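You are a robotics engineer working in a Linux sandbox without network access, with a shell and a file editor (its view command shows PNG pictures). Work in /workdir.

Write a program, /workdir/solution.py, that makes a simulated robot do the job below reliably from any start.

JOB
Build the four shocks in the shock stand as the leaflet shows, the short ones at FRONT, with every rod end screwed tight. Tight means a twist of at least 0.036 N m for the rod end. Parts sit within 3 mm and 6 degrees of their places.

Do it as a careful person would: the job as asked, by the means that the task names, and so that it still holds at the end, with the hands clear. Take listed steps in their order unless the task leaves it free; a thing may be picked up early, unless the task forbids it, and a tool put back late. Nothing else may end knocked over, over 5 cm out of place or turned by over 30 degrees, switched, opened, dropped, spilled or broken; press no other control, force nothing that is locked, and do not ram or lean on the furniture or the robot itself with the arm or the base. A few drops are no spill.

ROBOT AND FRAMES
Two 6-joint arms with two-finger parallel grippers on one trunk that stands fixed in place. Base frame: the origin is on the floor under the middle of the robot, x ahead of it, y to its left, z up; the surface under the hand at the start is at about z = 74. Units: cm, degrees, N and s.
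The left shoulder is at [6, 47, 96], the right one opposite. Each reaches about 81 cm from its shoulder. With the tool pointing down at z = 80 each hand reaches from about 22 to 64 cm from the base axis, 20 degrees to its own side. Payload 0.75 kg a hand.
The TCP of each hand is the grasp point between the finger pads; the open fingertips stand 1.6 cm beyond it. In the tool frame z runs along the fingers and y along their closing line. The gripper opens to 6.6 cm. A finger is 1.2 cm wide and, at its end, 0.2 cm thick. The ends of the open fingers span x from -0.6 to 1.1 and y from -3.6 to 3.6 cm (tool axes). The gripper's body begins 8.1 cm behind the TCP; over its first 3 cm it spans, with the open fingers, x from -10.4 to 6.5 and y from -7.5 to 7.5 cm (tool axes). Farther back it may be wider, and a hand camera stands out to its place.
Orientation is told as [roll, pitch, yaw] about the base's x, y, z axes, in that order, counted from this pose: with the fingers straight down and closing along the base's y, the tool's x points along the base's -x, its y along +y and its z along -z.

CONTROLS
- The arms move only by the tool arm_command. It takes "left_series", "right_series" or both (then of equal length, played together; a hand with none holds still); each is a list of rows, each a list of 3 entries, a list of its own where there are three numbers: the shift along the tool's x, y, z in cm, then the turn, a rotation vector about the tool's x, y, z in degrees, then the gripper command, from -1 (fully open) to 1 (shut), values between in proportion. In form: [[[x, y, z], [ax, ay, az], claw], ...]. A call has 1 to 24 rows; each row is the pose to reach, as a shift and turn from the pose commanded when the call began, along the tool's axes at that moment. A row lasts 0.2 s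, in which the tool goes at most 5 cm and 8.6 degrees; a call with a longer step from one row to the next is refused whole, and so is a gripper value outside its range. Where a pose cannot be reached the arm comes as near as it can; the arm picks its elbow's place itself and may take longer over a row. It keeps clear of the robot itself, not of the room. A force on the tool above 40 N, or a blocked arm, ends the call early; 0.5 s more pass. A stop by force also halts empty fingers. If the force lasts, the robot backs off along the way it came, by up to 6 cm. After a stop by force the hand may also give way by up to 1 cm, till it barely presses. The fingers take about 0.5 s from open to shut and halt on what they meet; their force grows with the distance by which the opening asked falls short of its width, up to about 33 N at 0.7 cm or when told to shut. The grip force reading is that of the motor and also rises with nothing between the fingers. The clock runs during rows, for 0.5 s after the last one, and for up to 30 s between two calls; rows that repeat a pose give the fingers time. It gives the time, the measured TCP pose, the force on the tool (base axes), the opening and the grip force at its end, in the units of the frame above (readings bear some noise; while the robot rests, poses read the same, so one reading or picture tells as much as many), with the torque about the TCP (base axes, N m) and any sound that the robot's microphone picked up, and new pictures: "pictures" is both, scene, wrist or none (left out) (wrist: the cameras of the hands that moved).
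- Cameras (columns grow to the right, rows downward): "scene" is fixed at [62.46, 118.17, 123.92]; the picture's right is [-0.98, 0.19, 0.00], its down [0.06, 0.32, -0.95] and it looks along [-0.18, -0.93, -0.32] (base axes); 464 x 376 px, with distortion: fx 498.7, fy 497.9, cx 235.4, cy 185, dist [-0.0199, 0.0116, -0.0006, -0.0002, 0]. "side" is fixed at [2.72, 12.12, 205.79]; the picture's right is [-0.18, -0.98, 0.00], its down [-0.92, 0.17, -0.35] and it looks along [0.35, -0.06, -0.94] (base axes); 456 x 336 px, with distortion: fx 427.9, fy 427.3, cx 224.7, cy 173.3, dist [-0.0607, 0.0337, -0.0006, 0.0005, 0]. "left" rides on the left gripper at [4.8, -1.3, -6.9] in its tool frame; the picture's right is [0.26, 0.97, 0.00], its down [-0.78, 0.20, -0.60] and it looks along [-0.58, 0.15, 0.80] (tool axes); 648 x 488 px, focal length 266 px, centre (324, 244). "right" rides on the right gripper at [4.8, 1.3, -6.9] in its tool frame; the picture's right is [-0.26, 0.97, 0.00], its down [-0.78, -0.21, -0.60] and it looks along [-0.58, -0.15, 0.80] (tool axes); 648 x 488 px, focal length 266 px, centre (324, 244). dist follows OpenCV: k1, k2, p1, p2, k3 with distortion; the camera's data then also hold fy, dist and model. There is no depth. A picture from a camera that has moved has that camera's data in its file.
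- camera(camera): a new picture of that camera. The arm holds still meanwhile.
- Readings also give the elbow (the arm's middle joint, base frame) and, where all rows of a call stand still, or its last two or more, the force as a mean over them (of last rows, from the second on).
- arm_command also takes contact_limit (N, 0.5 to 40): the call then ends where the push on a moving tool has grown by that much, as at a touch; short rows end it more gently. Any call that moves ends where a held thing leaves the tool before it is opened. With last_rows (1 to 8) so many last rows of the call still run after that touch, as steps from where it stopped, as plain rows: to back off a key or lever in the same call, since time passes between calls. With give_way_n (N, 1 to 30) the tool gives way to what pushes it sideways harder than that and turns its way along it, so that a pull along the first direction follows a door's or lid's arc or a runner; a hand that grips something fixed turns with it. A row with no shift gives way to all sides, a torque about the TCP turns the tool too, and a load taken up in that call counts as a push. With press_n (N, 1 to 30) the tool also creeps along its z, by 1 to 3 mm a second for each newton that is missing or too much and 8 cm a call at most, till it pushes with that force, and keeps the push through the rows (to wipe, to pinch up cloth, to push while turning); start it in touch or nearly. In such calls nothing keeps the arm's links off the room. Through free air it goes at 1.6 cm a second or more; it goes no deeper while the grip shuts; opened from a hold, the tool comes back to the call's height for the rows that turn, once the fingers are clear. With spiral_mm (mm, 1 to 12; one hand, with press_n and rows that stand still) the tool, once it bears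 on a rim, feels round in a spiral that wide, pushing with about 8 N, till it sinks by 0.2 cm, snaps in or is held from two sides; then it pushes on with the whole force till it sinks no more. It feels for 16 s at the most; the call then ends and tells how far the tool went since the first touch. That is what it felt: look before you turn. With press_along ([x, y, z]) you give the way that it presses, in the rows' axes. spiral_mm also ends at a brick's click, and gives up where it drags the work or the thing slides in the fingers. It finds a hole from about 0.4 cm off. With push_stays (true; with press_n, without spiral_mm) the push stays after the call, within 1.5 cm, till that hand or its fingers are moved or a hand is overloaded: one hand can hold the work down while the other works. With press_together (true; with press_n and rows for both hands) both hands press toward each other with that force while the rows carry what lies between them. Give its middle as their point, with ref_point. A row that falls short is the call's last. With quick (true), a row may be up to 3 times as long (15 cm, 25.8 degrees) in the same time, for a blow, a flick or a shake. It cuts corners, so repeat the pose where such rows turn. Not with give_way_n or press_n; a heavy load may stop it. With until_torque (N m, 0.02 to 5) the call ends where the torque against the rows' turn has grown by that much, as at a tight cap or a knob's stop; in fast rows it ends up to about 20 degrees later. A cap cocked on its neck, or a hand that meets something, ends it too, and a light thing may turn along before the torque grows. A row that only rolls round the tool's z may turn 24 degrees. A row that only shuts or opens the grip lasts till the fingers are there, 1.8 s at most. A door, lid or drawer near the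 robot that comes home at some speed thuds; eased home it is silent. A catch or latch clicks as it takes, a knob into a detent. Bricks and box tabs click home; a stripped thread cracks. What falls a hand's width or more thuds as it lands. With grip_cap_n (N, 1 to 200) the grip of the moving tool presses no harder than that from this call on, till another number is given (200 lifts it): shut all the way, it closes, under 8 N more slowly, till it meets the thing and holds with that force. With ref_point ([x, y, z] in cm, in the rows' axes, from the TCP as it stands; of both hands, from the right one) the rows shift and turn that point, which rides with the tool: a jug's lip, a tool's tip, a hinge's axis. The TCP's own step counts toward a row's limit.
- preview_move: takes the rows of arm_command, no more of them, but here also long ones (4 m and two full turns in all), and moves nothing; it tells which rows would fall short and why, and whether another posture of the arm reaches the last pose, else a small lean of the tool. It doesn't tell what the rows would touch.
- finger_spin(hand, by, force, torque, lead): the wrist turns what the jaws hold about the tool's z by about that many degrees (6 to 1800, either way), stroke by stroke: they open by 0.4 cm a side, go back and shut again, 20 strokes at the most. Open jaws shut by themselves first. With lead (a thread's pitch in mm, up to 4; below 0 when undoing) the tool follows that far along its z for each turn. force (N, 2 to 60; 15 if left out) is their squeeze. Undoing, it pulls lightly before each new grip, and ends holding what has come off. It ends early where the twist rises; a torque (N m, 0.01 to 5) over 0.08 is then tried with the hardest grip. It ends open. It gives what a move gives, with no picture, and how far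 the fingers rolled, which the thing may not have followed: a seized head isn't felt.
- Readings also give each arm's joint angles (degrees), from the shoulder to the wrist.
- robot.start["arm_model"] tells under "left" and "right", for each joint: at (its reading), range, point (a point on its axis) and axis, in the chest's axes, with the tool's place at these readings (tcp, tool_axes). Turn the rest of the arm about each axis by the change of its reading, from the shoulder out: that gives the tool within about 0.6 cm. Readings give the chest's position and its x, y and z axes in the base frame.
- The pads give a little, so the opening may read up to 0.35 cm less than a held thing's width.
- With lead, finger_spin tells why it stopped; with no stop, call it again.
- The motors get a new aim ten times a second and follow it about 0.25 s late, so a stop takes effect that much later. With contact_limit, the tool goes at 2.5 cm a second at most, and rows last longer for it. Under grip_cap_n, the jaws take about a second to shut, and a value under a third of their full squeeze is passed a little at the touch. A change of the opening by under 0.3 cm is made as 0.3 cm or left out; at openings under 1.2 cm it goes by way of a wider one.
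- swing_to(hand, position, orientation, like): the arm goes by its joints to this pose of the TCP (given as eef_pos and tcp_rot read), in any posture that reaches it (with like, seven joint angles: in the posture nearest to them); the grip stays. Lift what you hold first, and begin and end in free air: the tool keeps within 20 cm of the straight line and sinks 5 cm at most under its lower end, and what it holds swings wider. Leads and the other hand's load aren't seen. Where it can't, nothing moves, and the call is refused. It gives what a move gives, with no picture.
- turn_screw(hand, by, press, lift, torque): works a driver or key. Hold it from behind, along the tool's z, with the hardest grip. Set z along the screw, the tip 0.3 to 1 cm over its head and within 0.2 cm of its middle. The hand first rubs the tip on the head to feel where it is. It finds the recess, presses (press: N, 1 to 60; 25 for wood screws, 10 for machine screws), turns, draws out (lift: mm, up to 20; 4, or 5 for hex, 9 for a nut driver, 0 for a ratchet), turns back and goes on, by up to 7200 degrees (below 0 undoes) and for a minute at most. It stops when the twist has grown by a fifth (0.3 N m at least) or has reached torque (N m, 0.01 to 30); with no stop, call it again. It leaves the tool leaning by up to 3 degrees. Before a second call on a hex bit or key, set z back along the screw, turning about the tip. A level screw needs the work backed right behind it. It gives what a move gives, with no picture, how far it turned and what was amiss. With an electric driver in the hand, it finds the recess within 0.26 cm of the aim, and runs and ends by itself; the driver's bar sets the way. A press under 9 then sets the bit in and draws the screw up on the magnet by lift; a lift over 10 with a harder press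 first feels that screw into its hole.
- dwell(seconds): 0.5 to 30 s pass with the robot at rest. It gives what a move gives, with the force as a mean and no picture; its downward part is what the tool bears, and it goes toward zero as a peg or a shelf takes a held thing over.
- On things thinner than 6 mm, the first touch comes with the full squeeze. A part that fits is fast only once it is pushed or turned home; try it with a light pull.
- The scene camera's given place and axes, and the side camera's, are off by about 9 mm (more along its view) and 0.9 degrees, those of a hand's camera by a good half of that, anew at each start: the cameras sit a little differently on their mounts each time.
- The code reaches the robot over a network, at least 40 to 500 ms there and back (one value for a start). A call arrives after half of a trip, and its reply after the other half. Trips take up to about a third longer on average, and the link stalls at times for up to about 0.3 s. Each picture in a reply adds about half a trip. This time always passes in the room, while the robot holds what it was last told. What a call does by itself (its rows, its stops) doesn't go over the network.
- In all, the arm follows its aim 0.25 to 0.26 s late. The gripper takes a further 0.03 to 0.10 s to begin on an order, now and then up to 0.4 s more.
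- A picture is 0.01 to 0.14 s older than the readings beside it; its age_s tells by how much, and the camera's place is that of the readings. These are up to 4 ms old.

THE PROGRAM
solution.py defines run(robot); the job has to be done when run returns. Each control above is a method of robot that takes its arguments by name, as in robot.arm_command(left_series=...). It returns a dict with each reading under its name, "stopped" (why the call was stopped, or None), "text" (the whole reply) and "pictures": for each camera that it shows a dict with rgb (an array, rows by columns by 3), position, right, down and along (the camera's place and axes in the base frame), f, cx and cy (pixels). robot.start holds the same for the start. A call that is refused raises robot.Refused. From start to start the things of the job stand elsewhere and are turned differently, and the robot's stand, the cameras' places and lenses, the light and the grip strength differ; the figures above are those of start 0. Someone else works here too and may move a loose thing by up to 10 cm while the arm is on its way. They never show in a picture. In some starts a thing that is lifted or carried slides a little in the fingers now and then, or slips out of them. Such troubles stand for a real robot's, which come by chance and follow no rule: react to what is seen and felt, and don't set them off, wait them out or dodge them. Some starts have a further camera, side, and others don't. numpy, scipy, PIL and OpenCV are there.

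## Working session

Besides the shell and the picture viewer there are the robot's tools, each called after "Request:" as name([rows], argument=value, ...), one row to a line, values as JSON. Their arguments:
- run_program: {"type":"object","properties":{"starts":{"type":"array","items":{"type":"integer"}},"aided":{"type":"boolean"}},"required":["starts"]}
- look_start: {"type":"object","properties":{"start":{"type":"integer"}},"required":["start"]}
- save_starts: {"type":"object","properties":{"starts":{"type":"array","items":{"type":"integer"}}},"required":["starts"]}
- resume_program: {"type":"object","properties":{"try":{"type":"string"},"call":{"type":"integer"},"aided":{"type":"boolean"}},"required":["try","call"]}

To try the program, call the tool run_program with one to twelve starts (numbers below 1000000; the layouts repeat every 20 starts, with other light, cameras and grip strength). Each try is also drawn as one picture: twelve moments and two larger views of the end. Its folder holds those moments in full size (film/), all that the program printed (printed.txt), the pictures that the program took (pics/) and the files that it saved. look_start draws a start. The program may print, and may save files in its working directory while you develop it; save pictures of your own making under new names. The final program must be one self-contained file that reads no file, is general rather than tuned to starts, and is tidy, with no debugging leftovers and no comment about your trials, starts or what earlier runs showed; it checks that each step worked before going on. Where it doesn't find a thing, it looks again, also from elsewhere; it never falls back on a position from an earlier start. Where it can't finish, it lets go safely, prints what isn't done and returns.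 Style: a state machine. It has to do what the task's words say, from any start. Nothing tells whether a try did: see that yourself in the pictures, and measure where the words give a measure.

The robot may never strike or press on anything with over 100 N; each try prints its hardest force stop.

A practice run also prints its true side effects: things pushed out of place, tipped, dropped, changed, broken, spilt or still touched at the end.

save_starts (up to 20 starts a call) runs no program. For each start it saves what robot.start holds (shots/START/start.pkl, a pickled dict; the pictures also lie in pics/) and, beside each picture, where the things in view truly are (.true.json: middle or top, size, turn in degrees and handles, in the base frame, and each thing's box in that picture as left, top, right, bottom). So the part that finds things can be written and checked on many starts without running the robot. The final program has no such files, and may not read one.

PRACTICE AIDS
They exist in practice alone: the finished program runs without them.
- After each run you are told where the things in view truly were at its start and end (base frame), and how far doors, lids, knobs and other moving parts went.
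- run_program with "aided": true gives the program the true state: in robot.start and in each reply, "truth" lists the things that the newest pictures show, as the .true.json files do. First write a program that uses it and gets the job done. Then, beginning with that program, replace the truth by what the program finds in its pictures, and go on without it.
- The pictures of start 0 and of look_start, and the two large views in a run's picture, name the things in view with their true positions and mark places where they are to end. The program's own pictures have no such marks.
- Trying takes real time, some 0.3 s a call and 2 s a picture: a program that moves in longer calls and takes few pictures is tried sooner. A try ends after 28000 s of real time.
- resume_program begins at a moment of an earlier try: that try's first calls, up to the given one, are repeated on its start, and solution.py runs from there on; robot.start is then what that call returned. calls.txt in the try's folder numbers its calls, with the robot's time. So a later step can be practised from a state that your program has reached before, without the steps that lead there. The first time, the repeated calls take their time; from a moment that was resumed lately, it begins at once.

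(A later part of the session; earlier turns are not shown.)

```bash
cd /workdir; cat src/10_core.py src/20_hand.py
```

```text
from copy import copy
from functools import cached_property, lru_cache
from itertools import product

import cv2
import numpy as np
from scipy.optimize import linear_sum_assignment
from scipy.spatial import ConvexHull

cv2.setNumThreads(1)

# Lengths are in cm and angles in degrees. The bench frame has its origin under the middle of the row of sockets,
# y along the row toward FRONT, x away from the lettering, and z as in the base frame.
UP = np.array([0.0, 0.0, 1.0])
TABLE_Z = 74.0
BOARD = np.array([[-16.0, -32.0, TABLE_Z], [9.96, 32.0, 74.9]])
PLATE = np.array([[-4.16, -10.29, 74.9], [2.9, 10.29, 75.95]])
BLOCK = np.array([[-2.0, -9.61, 75.95], [2.01, 9.61, 77.32]])
RACK = np.array([[4.7, 10.55, 74.9], [8.3, 30.95, 76.55]])
RACK_HOLES = [np.array([6.5, 12.5 + 5.5 * k, 75.25]) for k in range(4)]
WALL_Y = -56.0
SOCKET_Y = (7.2, 2.4, -2.4, -7.2)
RING_IN, RING_OUT, RING_Z = 1.225, 1.665, 78.04


class Trouble(Exception):
    """A step did not come off; the state machine decides how to go on."""


# ---------------------------------------------------------------------------------------------------------------------
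# Geometry
# ---------------------------------------------------------------------------------------------------------------------

def norm(v, **kw):
    return np.linalg.norm(v, **kw)


def unit(v):
    return np.asarray(v, float) / max(norm(v), 1e-12)


def wrap(angle, period=360.0):
    return (angle + period / 2) % period - period / 2


def bearing(v):
    return np.degrees(np.arctan2(v[1], v[0]))


def between(a, b):
    return np.degrees(np.arccos(np.clip(unit(a) @ unit(b), -1, 1)))


def turn(v):
    """Rotation matrix of a rotation vector."""
    return cv2.Rodrigues(np.radians(np.asarray(v, float)))[0]


def turn_of(R):
    """Rotation vector of a rotation matrix."""
    v = np.array([R[2, 1] - R[1, 2], R[0, 2] - R[2, 0], R[1, 0] - R[0, 1]]) / 2
    s, c = norm(v), (np.trace(R) - 1) / 2
    if c < -0.99:
        return np.degrees(cv2.Rodrigues(R)[0].ravel())
    return np.degrees(v * (np.arctan2(s, c) / s if s > 1e-9 else 1.0))


def turn_onto(a, b):
    """The least rotation that takes direction a to direction b."""
    axis = np.cross(a, b)
    return turn(unit(axis if norm(axis) > 1e-9 else across(a)[0]) * between(a, b))


def across(axis):
    """Two unit vectors square to the axis and to each other."""
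    u = unit(np.cross(axis, UP if abs(axis[2]) < 0.9 else [0.0, 1.0, 0.0]))
    return u, np.cross(axis, u)


def rot_y(angle):
    c, s = np.cos(np.radians(angle)), np.sin(np.radians(angle))
    return np.array([[c, 0, s], [0, 1, 0], [-s, 0, c]])


def rot_z(angle):
    c, s = np.cos(np.radians(angle)), np.sin(np.radians(angle))
    return np.array([[c, -s, 0], [s, c, 0], [0, 0, 1]])


def squared_up(M):
    u, _, v = np.linalg.svd(M)
    return u @ v


def tool_axes(heading, lean):
    """Fingers down with a level closing line. The camera looks toward the heading; the fingers lean that way."""
    return rot_z(heading) @ rot_y(180.0 - lean)


class Pose:
    """A rigid frame: origin p and axes R (as columns)."""

    def __init__(self, p, R):
        self.p, self.R = np.array(p, float), R

    def __matmul__(self, other):
        return Pose(self.p + self.R @ other.p, self.R @ other.R)

    def inverse(self):
        return Pose(-self.R.T @ self.p, self.R.T)

    def out_of(self, points):
        return self.p + np.asarray(points) @ self.R.T

    def into(self, points):
        return (np.asarray(points) - self.p) @ self.R

    def shifted(self, shift):
        return Pose(self.p + shift, self.R)

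    def nudged(self, d):
        return Pose(self.p + d[:3], turn(d[3:]) @ self.R)

    def minus(self, other):
        return np.r_[self.p - other.p, turn_of(self.R @ other.R.T)]

    def turned_about(self, point, R):
        return Pose(point + R @ (self.p - point), R @ self.R)

    def line_to(self, goal, step, turn_step=6.0):
        d = goal.minus(self)
        n = int(max(1, np.ceil(norm(d[:3]) / step), np.ceil(norm(d[3:]) / turn_step)))
        return [self.nudged(d * k / n) for k in range(1, n + 1)]


def box(low, high):
    return np.array([[x, y, z] for x in (low[0], high[0]) for y in (low[1], high[1]) for z in (low[2], high[2])], float)


def lathe(profile, sides=24):
    """Points on the circles of a body of revolution about z, given as (z, radius) pairs."""
    t = np.arange(sides) * 2 * np.pi / sides
    return np.vstack([np.c_[r * np.cos(t), r * np.sin(t), np.full(sides, z)] for z, r in profile])


def prism(low, high, radius):
    return lathe([(low, radius * 1.05), (high, radius * 1.05)], 8)


def along_lines(corners, step):
    """Points along a chain of corners."""
    return np.vstack([np.linspace(a, b, int(norm(b - a) / step) + 2) for a, b in zip(corners, corners[1:])])


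class Solids:
    """Convex bodies, each with its corners and its faces (outward normal, offset)."""

    FACES = 10

    def __init__(self, corners=(), faces=None):
        self.corners = list(corners)
        if faces is None:
            faces = [np.resize(np.unique(ConvexHull(c).equations.round(5), axis=0), (self.FACES, 4)) for c in corners]
        self.faces = np.reshape(faces, (-1, self.FACES, 4))

    def __add__(self, other):
        return Solids(self.corners + other.corners, np.vstack([self.faces, other.faces]))

    def placed(self, pose):
        normals = self.faces[..., :3] @ pose.R.T
        offsets = self.faces[..., 3:] - normals @ pose.p[:, None]
        return Solids([pose.out_of(c) for c in self.corners], np.concatenate([normals, offsets], 2))

    @cached_property
    def points(self):
        """The corners, and some points inside."""
        return np.vstack([np.vstack([c, (c[::2] + c.mean(0)) / 2, c.mean(0)]) for c in self.corners])

    def _heights(self, points):
        faces = self.faces.transpose(1, 0, 2).astype(np.float32)
        return faces[..., :3] @ np.asarray(points, np.float32).T + faces[..., 3:]

    def gap(self, points):
        """A lower bound of the distance to the nearest of the points; negative if one lies inside."""
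        return float(self._heights(points).max(0).min(initial=50.0))

    def hide(self, points, eye, grow):
        """For each body, which of the points it hides from the eye."""
        a, b = self._heights(points) - grow, self._heights(eye[None]) - grow
        t = a / np.where(a == b, 1e-9, a - b)
        enter, leave = np.where(a > 0, np.where(b > 0, 2, t), 0).max(0), np.where(b > 0, t, 1).min(0)
        return enter < leave


def ground_at(point):
    """Height of the level surface under a point."""
    for low, high in (BLOCK, PLATE, RACK, BOARD):
        if (low[:2] < point[:2]).all() and (point[:2] < high[:2]).all():
            return high[2]
    return TABLE_Z


STAND = Solids([box(*PLATE), box(*BLOCK), box(*RACK)]
               + [prism(BLOCK[1, 2], RING_Z, RING_OUT) + [0, y, 0] for y in SOCKET_Y])


# ---------------------------------------------------------------------------------------------------------------------
# Arm kinematics and their calibration
# ---------------------------------------------------------------------------------------------------------------------

JOINTS = [0, 1, 3, 4, 5, 6]
TOOL_DOWN = np.diag([-1.0, 1.0, -1.0])


def read_pose(reading, side):
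    roll, pitch, yaw = reading[side + "_tcp_rot"]
    return Pose(reading[side + "_eef_pos"], rot_z(yaw) @ rot_y(pitch) @ turn([roll, 0, 0]) @ TOOL_DOWN)


def given_camera(picture):
    return Pose(picture["position"], squared_up(np.array([picture[k] for k in ("right", "down", "along")]).T))


class Linkage:
    """The arm as its motors read it: waist, shoulder, elbow and a spherical wrist."""

    def __init__(self, model, chest):
        points, at = np.array(model["point"]), model["at"]
        self.sign = np.sign(model["axis"][0][2])
        self.shoulder = points[1] + np.round(chest, 1)
        upper = points[3] - points[1]
        self.upper, self.fore = norm(upper), norm(points[5] - points[3])
        self.tool = norm(model["tcp"] - points[5])
        self.crank = np.degrees(np.arctan2(upper @ rot_z(self.sign * at[0])[:, 0], upper[2])) - at[1]
        self.limits = np.array(model["range"])[JOINTS]

    def elbow(self, q):
        return self.shoulder + rot_z(self.sign * q[0]) @ rot_y(q[1] + self.crank)[:, 2] * self.upper

    def forward(self, q):
        fore = rot_z(self.sign * q[0]) @ rot_y(q[1] + q[2])
        R = fore @ rot_z(self.sign * q[3]) @ rot_y(q[4]) @ rot_z(self.sign * q[5])
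        return Pose(self.elbow(q) + fore[:, 2] * self.fore + R[:, 2] * self.tool, R)

    def inverse(self, pose):
        """Joint angles with the elbow up, or None where the wrist is out of reach."""
        w = pose.p - pose.R[:, 2] * self.tool - self.shoulder
        c = (w @ w - self.upper ** 2 - self.fore ** 2) / (2 * self.upper * self.fore)
        if abs(c) >= 1:
            return None
        bend = np.arccos(c)
        rise = np.arctan2(np.hypot(w[0], w[1]), w[2]) - np.arctan2(self.fore * np.sin(bend), self.upper + self.fore * c)
        waist, shoulder, elbow = bearing(w), np.degrees(rise) - self.crank, np.degrees(bend) + self.crank
        W = (rot_z(waist) @ rot_y(shoulder + elbow)).T @ pose.R
        return np.array([self.sign * waist, shoulder, elbow, self.sign * bearing(W[:2, 2]),
                         np.degrees(np.arccos(np.clip(W[2, 2], -1, 1))), self.sign * bearing([-W[2, 0], W[2, 1]])])

    def refined(self, q, pose, weight):
        """Joint angles that agree best with a coarse reading q and a reading of the tool's pose."""
        here = self.forward(q)
        J = np.array([self.forward(q + d).minus(here) for d in np.eye(6) * 0.01]).T / 0.01 * weight[:, None]
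        return q + np.linalg.solve(J.T @ J + np.eye(6), J.T @ (pose.minus(here) * weight))


class Calibration:
    """Where the tool and its camera truly are in the bench frame for given motor angles, learned from pictures.

    The unknowns: the camera's seat (6), joint offsets (6), the shoulder's place and turn (6) and sag of two joints."""

    SPREAD = np.r_[0.6, 0.4, 0.8, [0.5] * 3, 1.5, 1.0, 1.0, 3.0, 2.5, 3.0, 2.0, 2.0, 0.6, 0.5, 0.5, 3.0, 0.4, 0.4]
    SCATTER = np.diag([0.02] * 3 + [0.04] * 3) ** 2

    def __init__(self, linkage, mount):
        self.linkage, self.mount = linkage, mount
        self.guess_bench(np.zeros(2), 0.0)

    def guess_bench(self, middle, yaw):
        """Start afresh from a rough idea of where the stand is in the base frame."""
        shoulder = self.linkage.shoulder
        self.prior = np.zeros(20)
        self.prior[12:15] = rot_z(-yaw) @ (shoulder - np.r_[middle, 0.0]) - shoulder
        self.prior[17] = -yaw
        self.x, self.cov = self.prior.copy(), np.diag(self.SPREAD ** 2)
        self.fixes = []

    def _offsets(self, q, x):
        upper, fore = np.sin(np.radians([q[1] + self.linkage.crank, q[1] + q[2]]))
        return x[6:12] + np.array([0, x[18] * (upper + 0.6 * fore - 1.2), x[19] * (fore - 0.9), 0, 0, 0])

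    def base(self, x=None):
        """The base frame within the bench frame."""
        x = self.x if x is None else x
        R, shoulder = rot_z(x[17]) @ turn([x[15], x[16], 0]), self.linkage.shoulder
        return Pose(shoulder + x[12:15] - R @ shoulder, R)

    def stand(self):
        """The stand's middle and yaw in the base frame."""
        bench = self.base().inverse()
        return bench.p[:2], bearing(bench.R[:, 0])

    def shoulder(self):
        return self.linkage.shoulder + self.x[12:15]

    def elbow(self, q):
        return self.base().out_of(self.linkage.elbow(q))

    def tool(self, q, x=None):
        x = self.x if x is None else x
        return self.base(x) @ self.linkage.forward(q + self._offsets(q, x))

    def lens(self, x=None):
        """The camera in the tool's frame."""
        x = self.x if x is None else x
        return self.mount.nudged(x[:6])

    def camera(self, q, x=None):
        return self.tool(q, x) @ self.lens(x)

    def joints(self, pose):
        q = self.linkage.inverse(self.base().inverse() @ pose)
        return None if q is None else q - self._offsets(q - self.x[6:12], self.x)

    def _slopes(self, q):
        here = self.camera(q)
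        return np.array([self.camera(q, self.x + d).minus(here) for d in np.eye(20) * 0.01]).T / 0.01

    def camera_doubt(self, q):
        J = self._slopes(q)
        return J @ self.cov @ J.T + self.SCATTER

    def learn(self, q, camera, information):
        """Take in one camera pose measured against the bench."""
        H = information
        self.fixes.append([q, camera, H - H @ np.linalg.solve(H + np.linalg.inv(self.SCATTER), H), self._slopes(q)])
        del self.fixes[20:-40]
        for _ in range(3):
            self._solve(relinearise=len(self.fixes) < 12)

    def _solve(self, relinearise):
        H = np.diag(self.SPREAD ** -2.0)
        g = H @ (self.x - self.prior)
        for fix in self.fixes:
            if relinearise:
                fix[3] = self._slopes(fix[0])
            q, camera, W, J = fix
            r = self.camera(q).minus(camera)
            weight = 1 / (1 + r @ W @ r / 20) if len(self.fixes) > 5 and fix is not self.fixes[-1] else 1.0
            H += weight * J.T @ W @ J
            g += weight * J.T @ W @ r
        self.cov = np.linalg.inv(H)
        self.x = self.x - self.cov @ g


# ---------------------------------------------------------------------------------------------------------------------
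# Moving a hand
# ---------------------------------------------------------------------------------------------------------------------

FULL_OPENING = 6.6
# A finger's cross sections in the tool's frame: z, from x, to x, thickness outward from the pad.
FINGER = [(1.55, -0.3, 0.9, 0.2), (-4.0, -2.1, 2.7, 2.4), (-5.0, -2.1, 3.5, 2.9), (-8.0, -2.1, 2.7, 2.9)]
PAD = along_lines(np.array([[FINGER[k][side], 0, FINGER[k][0]] for k, side in ((1, 1), (0, 1), (0, 2), (1, 2))]), 0.03)
# The finger rail, the body, the camera's bracket and housing, and the wrist.
GRIPPER = [box((-1.7, -7.5, -10.5), (2.7, 7.5, -7.7)), box((-3.9, -2.6, -17.0), (2.7, 2.6, -8.1)),
           box((-10.6, -2.3, -14.0), (-3.9, 2.3, -8.5)), box((-4.0, -4.0, -26.0), (4.0, 4.0, -17.0))]
PARKED = np.array([0.0, -5.0, 100.0, 0.0, 85.0, 0.0])
# Sag and friction of the joints: a constant, and a share for each cm that the hand sinks as the joint turns a degree.
HAND_WEIGHT_AT = np.array([-1.0, 0.0, -10.0])
SAG = np.array([[0, -0.21, 0.19, 0, 0, 0], [0, 1.58, 0.61, 4.5, 2.07, 0]])
DRAG = np.array([[0.26, -0.07, 0.38, 0.14, 0.14, 0.32], [0, 0.92, 0, 0, 0, 0]])


class Gripper:
    """The room that a gripper takes up, in the tool's frame."""

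    def __init__(self, lens):
        self.body = Solids(GRIPPER + [box([2.7, lens[1] - 1.2, -10.0], [6.75, lens[1] + 1.4, -6.9])])
        sections = [np.array([[a, 0, z], [b, 0, z], [b, w, z], [a, w, z]]) for z, a, b, w in FINGER]
        edges = np.vstack([along_lines(np.array(sections)[:, k], 0.7) for k in range(4)])
        self.sides = [(way, Solids([np.vstack(sections[:2]) * [1, way, 1], np.vstack(sections[1:]) * [1, way, 1]]),
                       edges * [1, way, 1]) for way in (-1, 1)]

    def fingers(self, opening):
        return sum((solids.placed(Pose([0, way * opening / 2, 0], np.eye(3))) for way, solids, _ in self.sides), Solids())

    @lru_cache(64)
    def solids(self, opening):
        return self.body + self.fingers(opening)

    @lru_cache(64)
    def points(self, opening):
        """Points along the edges."""
        body = [along_lines(corners[[0, 1, 3, 2, 0, 4, 5, 1, 5, 7, 3, 7, 6, 2, 6, 4]], 1.5) for corners in self.body.corners]
        fingers = [edges + [0, way * opening / 2, 0] for way, _, edges in self.sides]
        return np.unique(np.vstack(body + fingers).round(3), axis=0)


class Hand:
    """One arm, driven through joint angles so that the friction of each joint can be allowed for."""

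    def __init__(self, robot, side):
        start = robot.start
        self.robot, self.side = robot, side
        self.linkage = Linkage(start["arm_model"][side], start["chest position"])
        self.take_reading(start)
        self.aim, self.aim_known = self.linkage.forward(self.q), False
        self.calibration = Calibration(self.linkage, self.aim.inverse() @ given_camera(start["pictures"][side]))
        self.gripper = Gripper(self.calibration.mount.p)
        self.claw = self.claw_sent = -1.0
        self.load = self.held = None
        self.gain = np.ones(3, np.float32)
        self.parked, self.mishaps = False, []

    def take_reading(self, reply):
        coarse = np.array(reply[self.side + "_joint angles"])[JOINTS]
        self.q = self.linkage.refined(coarse, read_pose(reply, self.side), np.array([4.0] * 3 + [1.0] * 3))
        self.opening = reply[self.side + "_opening"]
        self.reply = reply

    def pose(self):
        return self.calibration.tool(self.q)

    def solids(self):
        """The gripper and its load, in the bench frame."""
        pose = self.pose()
        solids = self.gripper.solids(round(self.opening, 1)).placed(pose)
        return solids + self.load.kind.solids.placed(pose @ self.held) if self.load else solids

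    def looking(self, target, R, distance, row=115):
        """The pose with the given axes from which the camera has a target in that row, ahead of the fingers."""
        lens = self.calibration.lens()
        return Pose(target - R @ lens.out_of(unit([0.0, (row - 244) / 266, 1.0]) * distance), R)

    def azimuth(self, point):
        return bearing(point - self.calibration.shoulder())

    def slack(self, pose):
        """Degrees by which the joints stay inside their comfortable ranges at a pose; negative if they do not."""
        q = self.calibration.joints(pose)
        if q is None:
            return -90.0
        limits = self.linkage.limits
        inside = np.minimum(q - limits[:, 0], limits[:, 1] - q) - [4, 2.5, 4, 4, 4, 4]
        return min(inside.min(), (q[2] - self.linkage.crank - 26) / 2, q[4] - 14, 110 - abs(q[3]),
                   3 * (self.calibration.elbow(q)[1] - WALL_Y - 4))

    def joints(self, pose):
        q = self.calibration.joints(pose)
        if q is None:
            raise Trouble("a pose is out of the %s arm's reach" % self.side)
        return q

    def sag_and_drag(self, q):
        """How far the arm's weight pulls each joint off its aim, and how far friction holds it back."""
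        heights = np.array([self.linkage.forward(q + d).out_of(HAND_WEIGHT_AT)[2] for d in np.eye(7, 6)])
        lever = heights[6] - heights[:6]
        return SAG[0] + SAG[1] * lever, DRAG[0] + DRAG[1] * np.abs(lever)

    def send(self, rows, **options):
        """One call with rows of commanded poses. Returns why it stopped, if it did."""
        back = self.aim.inverse()
        series = [[d.p.tolist(), turn_of(d.R).tolist(), float(self.claw)] for d in (back @ row for row in rows)]
        self.take_reading(self.robot.arm_command(**{self.side + "_series": series}, **options))
        self.aim, self.claw_sent, self.parked = rows[-1], self.claw, False
        stopped = self.reply["stopped"] or ("it is out of reach" if "hand out of reach" in self.reply["text"] else None)
        if stopped:
            self.aim, self.aim_known = self.linkage.forward(self.q), False
        return stopped

    def command(self, aims, **options):
        """Work the fingers, then go through motor angles, with rows put in between where a step is too long."""
        rows, last = [self.aim] * (self.claw != self.claw_sent), self.aim
        for q in aims:
            goal = self.linkage.forward(q)
            rows += last.line_to(goal, 4.8, 8.4)
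            last = goal
        calls = (self.send(rows[k:k + 24], **options) for k in range(0, len(rows), 24))
        return next((stopped for stopped in calls if stopped), None)

    def regain_aim(self):
        """Command the present pose absolutely, where the commanded pose is in doubt. Only in free air."""
        if self.aim_known:
            return
        q = self.q - self.sag_and_drag(self.q)[0]
        pose = self.linkage.forward(q)
        R = pose.R @ TOOL_DOWN
        angles = [bearing([R[2, 2], R[2, 1]]), -np.degrees(np.arcsin(R[2, 0])), bearing(R[:2, 0])]
        try:
            reply = self.robot.swing_to(hand=self.side, position=pose.p.tolist(),
                                        orientation=[float(a) for a in angles], like=np.insert(q, 2, 0.0).tolist())
        except self.robot.Refused:
            return
        self.take_reading(reply)
        self.aim, self.aim_known = pose, not reply["stopped"]

    def follow_joints(self, path, **options):
        """Go through motor angles, leading each joint by its sag and friction."""
        aims, last, way = [], self.q, np.zeros(6)
        for q in path:
            sag, drag = self.sag_and_drag(q)
            way = np.clip(way + (q - last) / 0.06, -1, 1)
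            aims.append(q - sag + way * drag)
            last = q
        stopped = self.command(aims + [aims[-1], last - sag], **options)
        if stopped and not options:
            self.mishaps.append(self.calibration.tool(last))
            raise Trouble("the %s arm stopped: %s" % (self.side, stopped))
        if np.abs(self.q - last).max() > 2.0:
            self.aim_known = False
        return stopped

    def follow(self, poses, **options):
        return self.follow_joints([self.joints(pose) for pose in poses], **options)

    def straight(self, goal, step=1.5, **options):
        return self.follow(self.pose().line_to(goal, step), **options)

    def joint_path(self, start, goal):
        """Joint angles from start to goal, slow at both ends."""
        d = self.linkage.forward(goal).minus(self.linkage.forward(start))
        rows = max(np.abs((goal - start) / [4, 4, 6, 7, 7, 8]).max(), norm(d[:3]) / 4.0, norm(d[3:]) / 7.5)
        t = np.linspace(0, 1, int(np.ceil(rows * 1.2)) + 2)[1:]
        return [start + (goal - start) * (0.6 * k + 0.4 * k * k * (3 - 2 * k)) for k in t]

    def creep(self, goal, point, rows=1, **options):
        """Bring a point of the tool to where it is at the goal pose. Waist and elbow are the coarsest joints
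        sideways, so they stay put where a small tilt of the tool makes up for them."""
        def at(q):
            pose = self.calibration.tool(q)
            return Pose(pose.out_of(point), pose.R)

        here, fine, weight = at(self.q), np.eye(6)[[1, 3, 4, 5]], np.array([50.0] * 3 + [1.0] * 3)
        J = np.array([at(self.q + 0.01 * d).minus(here) for d in fine]).T / 0.01
        wanted = Pose(goal.out_of(point), goal.R).minus(here)
        step = np.linalg.lstsq(J * weight[:, None], wanted * weight, rcond=None)[0]
        q = self.q + step @ fine if norm((J @ step - wanted)[3:]) < 1.5 else self.joints(goal)
        self.follow_joints(list(np.linspace(self.q, q, rows + 1)[1:]), **options)

    def settle(self, goal, point, sideways=0.06, upright=0.15, tries=5):
        """Creep until the readings put a point of the tool where it is at the goal pose."""
        for _ in range(tries):
            here = self.pose()
            miss = goal.out_of(point) - here.out_of(point)
            if norm(miss[:2]) < sideways and abs(miss[2]) < upright and norm(goal.minus(here)[3:]) < 2.0:
                return
            self.creep(goal, point)

    def want_opening(self, opening):
        self.claw = float(np.clip(1 - 2 * opening / FULL_OPENING, -1, 1))

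    def set_opening(self, opening):
        self.want_opening(opening)
        self.send([self.aim])
```

```bash
cd /workdir; cat src/30_view.py src/40_parts.py
```

```text
# ---------------------------------------------------------------------------------------------------------------------
# Pictures, and the camera's pose from the edges of the board and the stand
# ---------------------------------------------------------------------------------------------------------------------

WOOD = np.array([170.0, 144.0, 106.0], np.float32)
# Colour weights whose sum drops from the inside to the outside of an edge: board, plate, block, socket ring.
EDGE_COLOURS = np.array([[1, 0, -1], [-1, 0, 1], [-1, 1, 0], [0, 0.7, 0.5]], np.float32)
EDGE_SCATTER = np.array([0.8, 0.8, 0.7, 1.0])
# Each body of the stand hides the edges of a lower kind than its rank.
STAND_RANK = np.array([1, 2, 4, 3, 3, 3, 3])


def bench_edges(eye, cover):
    """Points on the bench's outlines that are seen from the eye, with tangent, outward direction and kind."""
    found = []
    for kind, (ends, step) in enumerate(((BOARD, 1.0), (PLATE, 0.4), (BLOCK, 0.4))):
        for a in range(3):
            b, c = (a + 1) % 3, (a + 2) % 3
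            for i, j in ((0, 0), (0, 1), (1, 0), (1, 1)):
                on_outline = ((eye[b] > ends[i, b]) == bool(i)) != ((eye[c] > ends[j, c]) == bool(j))
                striped = ends is PLATE and (a, i, j) == (1, 0, 0)
                if on_outline and not striped:
                    n = max(1, int((ends[1, a] - ends[0, a]) / step))
                    e = np.zeros((n, 10))
                    e[:, a] = ends[0, a] + (np.arange(n) + 0.5) / n * (ends[1, a] - ends[0, a])
                    e[:, [b, c, 3 + a, 6 + b, 6 + c, 9]] = ends[i, b], ends[j, c], 1, 2 * i - 1, 2 * j - 1, kind
                    found.append(e)
    out = lathe([(0.0, 1.0)])
    for y in SOCKET_Y:
        for radius, way in ((RING_IN, -1), (RING_OUT, 1)):
            found.append(np.c_[out * radius + [0, y, RING_Z], np.cross(UP, out), out * way, np.full(len(out), 3)])
    e = np.vstack(found)
    P, kind = e[:, :3], e[:, 9].astype(int)
    seen = ~((STAND.hide(P, eye, 0.12) & (kind < STAND_RANK[:, None])).any(0) | cover.hide(P, eye, 0.2).any(0))
    return P[seen], e[seen, 3:6], e[seen, 6:9], kind[seen]


class View:
    """One picture of a hand's camera, with the camera's pose in the bench frame."""

    def __init__(self, hand, picture, other=Solids()):
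        calibration = hand.calibration
        self.hand = hand
        self.rgb, self.gain = picture["rgb"], hand.gain
        self.size = np.array(self.rgb.shape[1::-1])
        self.f, self.centre = picture["f"], np.array([picture["cx"], picture["cy"]]) - 0.5
        read = given_camera(picture) @ calibration.mount.inverse()
        self.q = hand.linkage.refined(hand.q, read, np.array([50.0] * 3 + [100.0] * 3))
        self.camera = calibration.camera(self.q)
        grow = 0.1 + min(0.3, 2 * np.sqrt(calibration.cov[:3, :3].trace() / 3))
        self.fingers = self.mask_of(hand.gripper.fingers(hand.opening), grow, calibration.lens())
        self.fingers |= self.mask_of(other, 0.15)
        self.located = False

    def project(self, points, camera=None):
        X = (camera or self.camera).into(points)
        return X[..., :2] / np.maximum(X[..., 2:], 0.3) * self.f + self.centre

    def depth(self, points):
        return self.camera.into(points)[..., 2]

    def at_height(self, pixels, z):
        d = (np.asarray(pixels, float) - self.centre) / self.f
        d = np.concatenate([d, np.ones(d.shape[:-1] + (1,))], -1) @ self.camera.R.T
        return self.camera.p + d * ((z - self.camera.p[2]) / np.minimum(d[..., 2:], -1e-3))

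    def shows(self, points, camera=None):
        """Which points lie in the picture and beside the fingers."""
        pixels = self.project(points, camera)
        ok = ((pixels > 4) & (pixels < self.size - 5)).all(1) & ((camera or self.camera).into(points)[:, 2] > 2)
        cell = np.rint(pixels[ok]).astype(int)
        ok[ok] = ~self.fingers[cell[:, 1], cell[:, 0]]
        return ok

    def mask_of(self, solids, grow, camera=None):
        mask, margin = np.zeros(self.rgb.shape[:2], np.uint8), np.vstack([np.eye(3), -np.eye(3)]) * grow
        for corners in solids.corners:
            if ((camera or self.camera).into(corners)[:, 2] > 1).any():
                pixels = self.project((corners[:, None] + margin).reshape(-1, 3), camera)
                cv2.fillConvexPoly(mask, cv2.convexHull(np.clip(pixels * 8, -1e5, 1e5).astype(np.int32)), 1, shift=3)
        return mask > 0

    def sample(self, pixels):
        grid = np.asarray(pixels, np.float32)
        return self.gain * cv2.remap(self.rgb, grid[..., 0], grid[..., 1], cv2.INTER_LINEAR,
                                     borderMode=cv2.BORDER_REPLICATE)

    def profiles(self, pixels, normals, reach, aside):
        """Colours in half-pixel steps along each normal, on parallel lines that lie aside by the given pixels."""
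        line = pixels[:, None] + np.arange(-reach - 3, reach + 3.01, 0.5)[:, None] * normals[:, None]
        return np.array([self.sample(line + d * normals[:, None, ::-1] * [-1, 1]) for d in aside])

    def pull(self, points, normals, camera):
        """How far each point's image moves along its normal for a shift of the point in the bench frame."""
        X = camera.into(points)
        return np.c_[normals, -(normals * X[:, :2]).sum(1) / X[:, 2]] * self.f / X[:, 2:] @ camera.R.T

    def _match_bench(self, camera, edges, reach):
        P, along, out, kind = edges
        uv = self.project(P, camera)
        normal = (self.project(P + 0.01 * along, camera) - uv)[:, ::-1] * [-1, 1]
        length = norm(normal, axis=1)
        normal *= (np.sign((normal * (self.project(P + 0.01 * out, camera) - uv)).sum(1)) / (length + 1e-12))[:, None]
        ok = (length > 0.015) & self.shows(P, camera) & ((kind < 3) | (reach <= 4))
        P, uv, normal, kind = P[ok], uv[ok], normal[ok], kind[ok]
        if len(P) < 12:
            return None
        profile = self.profiles(uv, normal, reach, (-1, 0, 1)).mean(0)
        level = (profile * EDGE_COLOURS[kind][:, None]).sum(2)
        offset, ok = strongest_edges(profile, (level[:, :-4] - level[:, 4:]) / 7.0, reach)
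        return (P[ok], (uv + offset[:, None] * normal)[ok], normal[ok], kind[ok], len(P)) if ok.sum() >= 12 else None

    def _track(self, camera, edges, reaches, expected, stiffness):
        for reach in reaches:
            match = self._match_bench(camera, edges, reach)
            if match is None:
                return None
            P, uv, normal, kind, sought = match
            for width in reach / np.array([2.0, 3.0, 4.0, 4.0]):
                r = ((self.project(P, camera) - uv) * normal).sum(1)
                pull = self.pull(P, normal, camera)
                J = np.c_[-pull, np.radians(np.cross(pull, P - camera.p))]
                w = 1 / (1 + (r / width) ** 2) ** 2 / np.maximum(EDGE_SCATTER[kind], width) ** 2
                H, g = (J.T * w) @ J, (J.T * w) @ r
                step = -np.linalg.solve(H + stiffness, g + stiffness @ camera.minus(expected))
                camera, g = camera.nudged(step), g + H @ step
        good = int((np.abs(r) < 0.7).sum())
        return good, good / sought, camera, H, g

    def locate(self, cover):
        """Fix the camera's pose on the bench and teach the calibration. Returns whether the bench was made out."""
        calibration, expected = self.hand.calibration, self.camera
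        doubt = calibration.camera_doubt(self.q)
        blur = self.f * (np.sqrt(doubt[:3, :3].trace()) / 25 + np.radians(np.sqrt(doubt[3:, 3:].trace())))
        reaches = [r for r in (20, 12, 6) if r < 4 * blur] + [3, 2]
        starts, scale = [expected], np.array([0.04] * 3 + [0.017] * 3)
        if blur > 4:
            size, way = np.linalg.eigh(doubt * np.outer(scale, scale))
            starts += [expected.nudged(s * way[:, k] * np.sqrt(size[k]) / scale) for k in (3, 4, 5) for s in (-1.2, 1.2)]
        edges = bench_edges(expected.p, cover)
        tracks = [self._track(start, edges, reaches, expected, np.linalg.inv(doubt)) for start in starts]
        good, share, camera, H, g = max((t for t in tracks if t), key=lambda t: t[0], default=[0] * 5)
        self.quality = good, share
        if good >= (100 if blur > 4 else 25) and share >= (0.5 if blur > 4 else 0.35):
            self.camera, self.located = camera, True
            calibration.learn(self.q, camera.nudged(-np.linalg.solve(H + np.diag([4.0] * 3 + [1.0] * 3), g)), H)
            self._balance(cover)
        return self.located

    def _balance(self, cover):
        """Scale the colours so that the board has its usual ones."""
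        P = np.array([[x, y, BOARD[1, 2]] for x in np.arange(-15, 9.5) for y in np.arange(-31, 31.5)])
        P = P[self.shows(P) & ~(STAND + cover).hide(P, self.camera.p, 0.6).any(0)]
        if len(P) > 60:
            colours = self.sample(self.project(P)[None])[0] / self.gain
            level = colours.sum(1, keepdims=True) + 1
            gain = WOOD / np.median(colours / level, 0) / np.percentile(level, 60)
            self.gain = self.hand.gain = gain.astype(np.float32)

    def rough_stand(self):
        """Middle and yaw of the teal block in this view's present frame, or None unless all of it shows."""
        r, g, b = np.moveaxis(cv2.GaussianBlur(self.rgb.astype(np.float32), (0, 0), 1.0), 2, 0)
        wood = (r > 1.2 * b) & (r > 1.05 * g) & (r < 1.5 * g) & (r > 60)
        teal = cv2.morphologyEx(((g > 1.45 * r + 4) & (b > 1.3 * r)).astype(np.uint8), cv2.MORPH_CLOSE, np.ones((3, 3)))
        count, labels, stats, _ = cv2.connectedComponentsWithStats(teal)
        for k in 1 + np.argsort(-stats[1:count, cv2.CC_STAT_AREA])[:6]:
            blob = (labels == k).astype(np.uint8)
            around = cv2.dilate(blob, np.ones((41, 41))) > blob
            pixels = np.argwhere(blob)[:, ::-1]
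            if len(pixels) < 300 or wood[around].mean() < 0.25:
                continue
            middle, sides, angle = cv2.minAreaRect(self.at_height(pixels, BLOCK[1, 2])[:, :2].astype(np.float32))
            if 16.5 < max(sides) < 24 and 3 < min(sides) < 7.5:
                return np.array(middle), wrap(angle + (90 if sides[0] > sides[1] else 0), 180)
        return None


def strongest_edges(profile, strength, reach):
    """In each colour profile, the offset of the strongest edge near its middle, and whether there is one.

    The strength is that of the change over two pixels; 1 is the least that counts."""
    s, n = np.arange(-reach - 2, reach + 2.01, 0.5), np.arange(len(profile))
    best = np.where(np.abs(s) <= reach, strength * (1 - 0.5 * (s / (reach + 1)) ** 2), -1e9).argmax(1)
    near = profile[n[:, None], best[:, None] + np.arange(-2, 7)]
    jump = near[:, :1] - near[:, -1:]
    share = ((near - near[:, -1:]) * jump).sum(2) / ((jump ** 2).sum(2) + 1e-6)
    offset = s[best] - 1.75 + 0.5 * share[:, 1:-1].sum(1)
    return offset, (strength[n, best] > 1) & (np.abs(s[best]) < reach) & (np.abs(offset - s[best]) < 1)


# ---------------------------------------------------------------------------------------------------------------------
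# The parts, and their poses from their outlines in pictures
# ---------------------------------------------------------------------------------------------------------------------

# How much a colour looks like each paint; it drops by more than 1 from a part to what lies behind it.
PAINTS = {
    "red": lambda r, g, b: np.clip(np.minimum(r - g, r - 2 * g + b), 0, 70) / 14,
    "blue": lambda r, g, b: np.minimum(b - 1.15 * np.maximum(r, g), 60) / 12,
    "yellow": lambda r, g, b: np.minimum(g - 1.25 * b, 70) / 11,
    "white": lambda r, g, b: (b - 1.5 * np.clip(r - b - 10, 0, 50)) / 16,
    "black": lambda r, g, b: -np.minimum(np.maximum(np.maximum(r, g), b), 130) / 14,
}
# A patch of paint rises by so much over its surroundings within so many pixels, or it reaches a sure level.
PATCHES = {"red": (2.0, 81, 9.0), "blue": (1.8, 9, 1.5), "yellow": (1.8, 9, 4.0), "white": (3.0, 81, 99.0),
           "black": (4.0, 81, -3.0)}
# How far a pose may be off in x, y, z and in its turn about them.
RESTING = np.array([0.5, 0.5, 0.005, 0.1, 0.1, 20.0])
LEANING = np.array([0.3, 0.3, 0.2, 8.0, 8.0, 20.0])
IN_HOLE = np.array([0.1, 0.1, 0.02, 2.0, 2.0, 0.1])
ON_SEAT = np.array([0.1, 0.1, 0.3, 1.5, 1.5, 5.0])
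IN_HAND = np.array([0.3, 0.2, 0.3, 1.0, 3.0, 1.0])


def eye(z, radius, thickness):
    """A ring eye that stands in a part's xz plane."""
    return lathe([(-thickness / 2, radius), (thickness / 2, radius)])[:, [0, 2, 1]] + [0, 0, z]


class Kind:
    """A part's shape about its z axis, from its foot up, as convex pieces with their paints."""

    def __init__(self, name, paint, pieces, bulk, pitch=0.0):
        self.name, self.paint, self.pieces, self.bulk, self.pitch = name, paint, pieces, bulk, pitch
        self.points = lathe([(z, radius) for low, high, radius in bulk for z in (low, high)], 12)
        self.height = self.points[:, 2].max()
        self.middle = UP * self.height / 2
        self.solids = Solids([prism(*section) for section in bulk])
        self.radius = max(radius for _, _, radius in bulk)


def damper(name, paint, shoulder, tip):
    return Kind(name, paint, [(eye(0.63, 0.58, 0.6), "black"), (lathe([(1.3, 1.19), (2.3, 1.19)]), paint),
                              (lathe([(2.3, 0.98), (shoulder - 0.55, 0.98), (shoulder, 0.6)]), paint),
                              (lathe([(shoulder, 0.19), (tip, 0.19)], 12), None)],
                [(0, 1.3, 0.65), (1.3, 2.3, 1.19), (2.3, shoulder, 0.98), (shoulder, tip, 0.2)])


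def spring(name, paint, length):
    return Kind(name, paint, [(lathe([(0, 1.28), (length, 1.28)]), paint)], [(0, length, 1.28)], pitch=0.85)


SHORT_DAMPER, LONG_DAMPER = damper("short damper", None, 6.65, 10.35), damper("long damper", "yellow", 7.8, 11.9)
COLLAR = Kind("collar", "red", [(lathe([(0, 1.45), (0.8, 1.45)]), "red")], [(0, 0.8, 1.45)])
SHORT_SPRING, LONG_SPRING = spring("short spring", "blue", 6.0), spring("long spring", "yellow", 7.6)
CUP = Kind("cup", "white", [(lathe([(0, 1.0), (0.4, 1.35), (0.9, 1.35)]), "white")], [(0, 0.4, 1.0), (0.4, 0.9, 1.35)])
ROD_END = Kind("rod end", "black", [(lathe([(0, 0.55), (1.0, 0.55)]), "black"), (eye(2.0, 0.6, 0.62), "black"),
                                    (box((-0.35, -0.31, 1.0), (0.35, 0.31, 2.0)), "black")], [(0, 2.6, 0.6)])
DAMPERS, SPRINGS = (SHORT_DAMPER, LONG_DAMPER), (SHORT_SPRING, LONG_SPRING)
KINDS = DAMPERS + (COLLAR,) + SPRINGS + (CUP, ROD_END)


class Part:
    """A part of some kind at a pose in the bench frame."""

    def __init__(self, kind, pose, spread=RESTING):
        self.kind, self.pose, self.spread = kind, pose, spread
        self.support, self.failures = 0.0, 0

    def doubt(self):
        """A cost of choosing this part next."""
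        return 25.0 * max(0.0, 1.0 - self.support) + 3.0 * self.failures

    def middle(self):
        return self.pose.out_of(self.kind.middle)

    def tilt(self):
        return between(self.pose.R[:, 2], UP)

    def solids(self):
        return self.kind.solids.placed(self.pose)

    def silhouette(self, view):
        return cv2.convexHull(view.project(self.pose.out_of(self.kind.points)).astype(np.float32))

    def outline(self, view):
        """Points of the part on its outline in a picture, with their outward normals there and their piece."""
        found, hulls = [], []
        for n, (points, _) in enumerate(self.kind.pieces):
            if self.kind is CUP and self.tilt() < 15:
                # Of a level cup only the bright face has a sharp outline.
                points = points[points[:, 2] > 0.8]
            uv = view.project(self.pose.out_of(points))
            order = cv2.convexHull(uv.astype(np.float32), returnPoints=False)[:, 0]
            order = np.r_[order, order[0]]
            sides = np.diff(uv[order], axis=0)
            length = norm(sides, axis=1) + 1e-9
            normals = sides[:, ::-1] * [1, -1] / length[:, None]
            hulls.append((normals, (normals * uv[order[1:]]).sum(1)))
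            run = np.r_[0, length.cumsum()]
            at = np.arange(0, run[-1], max(1.5, run[-1] / 70))
            k = np.searchsorted(run, at, "right") - 1
            t = ((at - run[k]) / length[k])[:, None]
            found.append(np.c_[points[order[k]] * (1 - t) + points[order[k + 1]] * t, normals[k], np.full(len(k), n)])
        e = np.vstack(found)
        uv = view.project(self.pose.out_of(e[:, :3]))
        outer = np.all([((uv @ N.T - d).max(1) > 1.0) | (e[:, 5] == n) for n, (N, d) in enumerate(hulls)], 0)
        return e[outer, :3], e[outer, 3:5], e[outer, 5].astype(int)

    def _grain(self, view):
        """By how many pixels the outline may differ from the true one."""
        return max(1.0, (0.11 if self.kind.pitch else 0.06) * view.f / max(view.depth(self.middle()), 5.0))

    def _match(self, view, cover, reach):
        """Outline points with the edges found for them, how many were sought, and the share of the outline in view."""
        local, normal, piece = self.outline(view)
        reach = np.ceil(reach * self._grain(view))
        P = self.pose.out_of(local)
        seen = view.shows(P) & ~cover.hide(P, view.camera.p, 0.05).any(0)
        local, normal, piece, uv = local[seen], normal[seen], piece[seen], view.project(P[seen])
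        found = np.zeros(len(uv), bool)
        for n in np.unique(piece):
            k, paint = piece == n, PAINTS.get(self.kind.pieces[n][1])
            if self.kind.pitch:
                half = np.ceil(0.55 * self.kind.pitch * view.f / view.depth(self.middle()))
                colours = view.profiles(uv[k], normal[k], reach, np.arange(-half, half + 1))
                profile = np.take_along_axis(colours, paint(*colours.T).T.argmax(0)[None, ..., None], 0)[0]
            else:
                profile = view.profiles(uv[k], normal[k], reach, (-1, 0, 1)).mean(0)
            level = paint(*profile.T).T if paint else None
            strength = level[:, :-4] - level[:, 4:] if paint else norm(profile[:, :-4] - profile[:, 4:], axis=2) / 12
            offset, found[k] = strongest_edges(profile, strength, reach)
            uv[k] += offset[:, None] * normal[k]
        return local[found], uv[found], normal[found], len(found), seen.mean()

    def in_picture(self, view):
        middle = self.middle()
        return view.depth(middle) > 3 and (np.abs(view.project(middle) - view.centre) < view.centre + 40).all()

    def agreement(self, view, cover):
        """The share of the outline that is in view, and the share of that on which the picture has its edge."""
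        if not self.in_picture(view):
            return 0.0, 0.0
        local, uv, normal, sought, seen = self._match(view, cover, 2)
        r = ((view.project(self.pose.out_of(local)) - uv) * normal).sum(1)
        return seen * min(1.0, sought / 15), float((1 / (1 + (r / 1.15 / self._grain(view)) ** 4)).sum() / max(sought, 1))

    def borne_out(self, views, cover):
        """The share of its outline in some pictures on which they have an edge."""
        seen, share = np.array([self.agreement(view, cover) for view in views]).T
        return seen @ share / (seen.sum() + 0.1)

    def fit(self, views, cover, heading=0.0, reaches=(6, 3, 2)):
        """Move the pose to where the outline lies on the pictures' edges. The spread counts from the heading."""
        frame = np.kron(np.eye(2), rot_z(heading))
        expected, stiffness = self.pose, frame * self.spread ** -2.0 @ frame.T
        for reach in reaches:
            matches = [(view, *self._match(view, cover, reach)) for view in views if self.in_picture(view)]
            matches = [m[:4] for m in matches if len(m[1]) > max(4, 0.35 * m[4])]
            for width in reach / np.array([1.5, 2.0, 2.5]):
                H, g = stiffness.copy(), stiffness @ self.pose.minus(expected)
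                for view, local, uv, normal in matches:
                    P = self.pose.out_of(local)
                    r = ((view.project(P) - uv) * normal).sum(1) / self._grain(view)
                    pull = view.pull(P, normal, view.camera) / self._grain(view)
                    J = np.c_[pull, np.radians(np.cross(P - self.pose.p, pull))]
                    w = 1 / (1 + (r / width) ** 2) ** 2 / max(width, 1.0) ** 2
                    H += (J.T * w) @ J
                    g += (J.T * w) @ r
                self.pose = self.pose.nudged(-np.linalg.solve(H, g))


def centre_on_bore(cup, views, heading):
    """Shift a cup to where the pictures have the dark bore in its face. Returns whether any of them has it."""
    middle, ring = cup.pose.out_of(CUP.height * UP), cup.pose.out_of(lathe([(CUP.height, 0.235)], 12))
    H, g = rot_z(heading) * cup.spread[:3] ** -2.0 @ rot_z(-heading), np.zeros(3)
    for view in views:
        centre = view.project(middle)
        spokes = view.project(ring) - centre
        lengths = norm(spokes, axis=1, keepdims=True)
        steps = np.linspace(-0.5, 0.5, 61) * view.f / view.depth(middle)
        shifts = np.stack(np.meshgrid(steps, steps), -1).reshape(-1, 2)
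        inner, outer = (np.log(view.sample(centre + shifts[:, None] + spokes * scale).sum(2) + 10)
                        for scale in (0.6, 1.2 + 1.5 / lengths))
        rise = np.minimum(outer - inner, 0.25)
        contrast = rise.mean(1) + rise.min(1)
        if contrast.max() > 0.15:
            top = (contrast > contrast.max() - 0.03) & (norm(shifts - shifts[contrast.argmax()], axis=1) < lengths.max())
            J = view.pull(np.array([middle, middle]), np.eye(2), view.camera)
            H, g = H + J.T @ J, g + J.T @ shifts[top].mean(0)
    cup.pose = cup.pose.shifted(np.linalg.solve(H, g))
    return g.any()


def eye_misfits(part, view, spins):
    """For each spin of a damper about its axis, how little a picture looks like its black eye with the bright bush."""
    half = int(view.f / view.depth(part.pose.p)) + 2
    corner = np.rint(view.project(part.pose.out_of(0.63 * UP))).astype(int) - half
    level = view.sample(corner + np.stack(np.meshgrid(*[np.arange(2 * half)] * 2), -1)).max(2)

    def drawn(spin, *shapes):
        canvas, pose = np.full((8 * half, 8 * half), 255, np.uint8), part.pose @ Pose(0 * UP, rot_z(spin))
        for points, shade in shapes:
            pixels = (view.project(pose.out_of(points)) - corner + 0.375) * 32
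            cv2.fillConvexPoly(canvas, cv2.convexHull(pixels.astype(np.int32)), shade, shift=3)
        return cv2.GaussianBlur(cv2.resize(canvas, level.shape, interpolation=cv2.INTER_AREA) / 255, (0, 0), 0.6)

    near = drawn(0, (lathe([(-0.1, 0.6), (0.2, 0.8), (1.3, 0.8)]), 0)) < 0.5
    near &= drawn(0, (lathe([(1.25, 1.25), (2.3, 1.25)]), 0)) > 0.95
    if near.sum() < 20:
        return np.zeros(len(spins))
    bright, misfits = np.clip((level - np.percentile(level[near], 12)) / 45, 0, 1), []
    for spin in spins:
        face = [0, 0.3 * np.sign((part.pose.into(view.camera.p) @ rot_z(spin))[1]), 0]
        model = drawn(spin, (eye(0.63, 0.52, 0.57), 0), (eye(0.63, 0.33, 0.04) + face, 255), (eye(0.63, 0.2, 0.04) + face, 100))
        misfits.append(((np.minimum(1.5 * model, 1) - bright)[near] ** 2).mean())
    return np.array(misfits) / (min(misfits) + 0.05)


def attitudes(kind):
    """The ways in which a part may rest, each with its spread."""
    if kind in (COLLAR, CUP):
        return [(np.eye(3), RESTING)] + [(rot_z(yaw) @ rot_y(tilt), LEANING) for yaw in range(0, 360, 45) for tilt in (28, 55)]
    standing = range(0, 180, 30) if kind is ROD_END else [0] if kind in SPRINGS else []
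    lying = range(0, 180 if kind in SPRINGS else 360, 12)
    return [(rot_z(yaw), RESTING) for yaw in standing] + [(rot_z(yaw) @ rot_y(90) @ rot_z(90), RESTING) for yaw in lying]


def overlap(a, b):
    """The share of two convex outlines' joint area that they have in common."""
    shared = cv2.intersectConvexConvex(a, b)[0]
    return shared / (cv2.contourArea(a) + cv2.contourArea(b) - shared + 1e-6)


def blobs(view, paint, known):
    """Convex outlines of the patches of a paint that the mask of known things does not account for."""
    colours = cv2.GaussianBlur(view.rgb * view.gain, (0, 0), 0.7)
    level, (least, width, sure) = PAINTS[paint](*cv2.split(colours)), PATCHES[paint]
    rise = cv2.morphologyEx(level, cv2.MORPH_TOPHAT, np.ones((width, width), np.uint8))
    mask = (((rise > least) | (level > sure)) & ~known).astype(np.uint8)
    if width < 20:
        mask = cv2.morphologyEx(mask, cv2.MORPH_CLOSE, np.ones((width, width)))
    outlines = cv2.findContours(mask, cv2.RETR_EXTERNAL, cv2.CHAIN_APPROX_SIMPLE)[0]
    hulls = [cv2.convexHull(outline).astype(np.float32) for outline in outlines]
    return sorted((hull for hull in hulls if 40 < cv2.contourArea(hull) < 30000), key=cv2.contourArea)[-25:]


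def guesses(kind, view, hull):
    """The few resting poses, upright and other, in which a part would cover about the same patch of the picture."""
    moments, upright, other = cv2.moments(hull), [], []
    centre = np.array([moments["m10"], moments["m01"]]) / moments["m00"]
    ground = view.at_height(centre, BOARD[1, 2] + kind.radius)
    size = kind.radius * (kind.height + kind.radius) * 2 * (view.f / view.depth(ground)) ** 2
    if view.depth(ground) > 45 or np.abs(ground[:2]).max() > 60 or not 0.2 < moments["m00"] / size < 5:
        return []
    for R, spread in attitudes(kind):
        drop = ((kind.middle - kind.points) @ R[2]).max()
        for level in (TABLE_Z, BOARD[1, 2]):
            middle = view.at_height(centre, level + drop)
            inside = np.minimum(middle - BOARD[0], BOARD[1] - middle)[:2].min()
            if (level == TABLE_Z and abs(inside) < 2.5) if spread is LEANING else (inside < 0.3) == (level == TABLE_Z) or abs(inside) < 0.6:
                part = Part(kind, Pose(middle - R @ kind.middle, R), spread)
                (upright if R[2, 2] > 0.99 else other).append((overlap(part.silhouette(view), hull), part))
    return [part for group in (upright, other) for share, part in sorted(group, key=lambda g: -g[0])[:2] if share > 0.45]
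```

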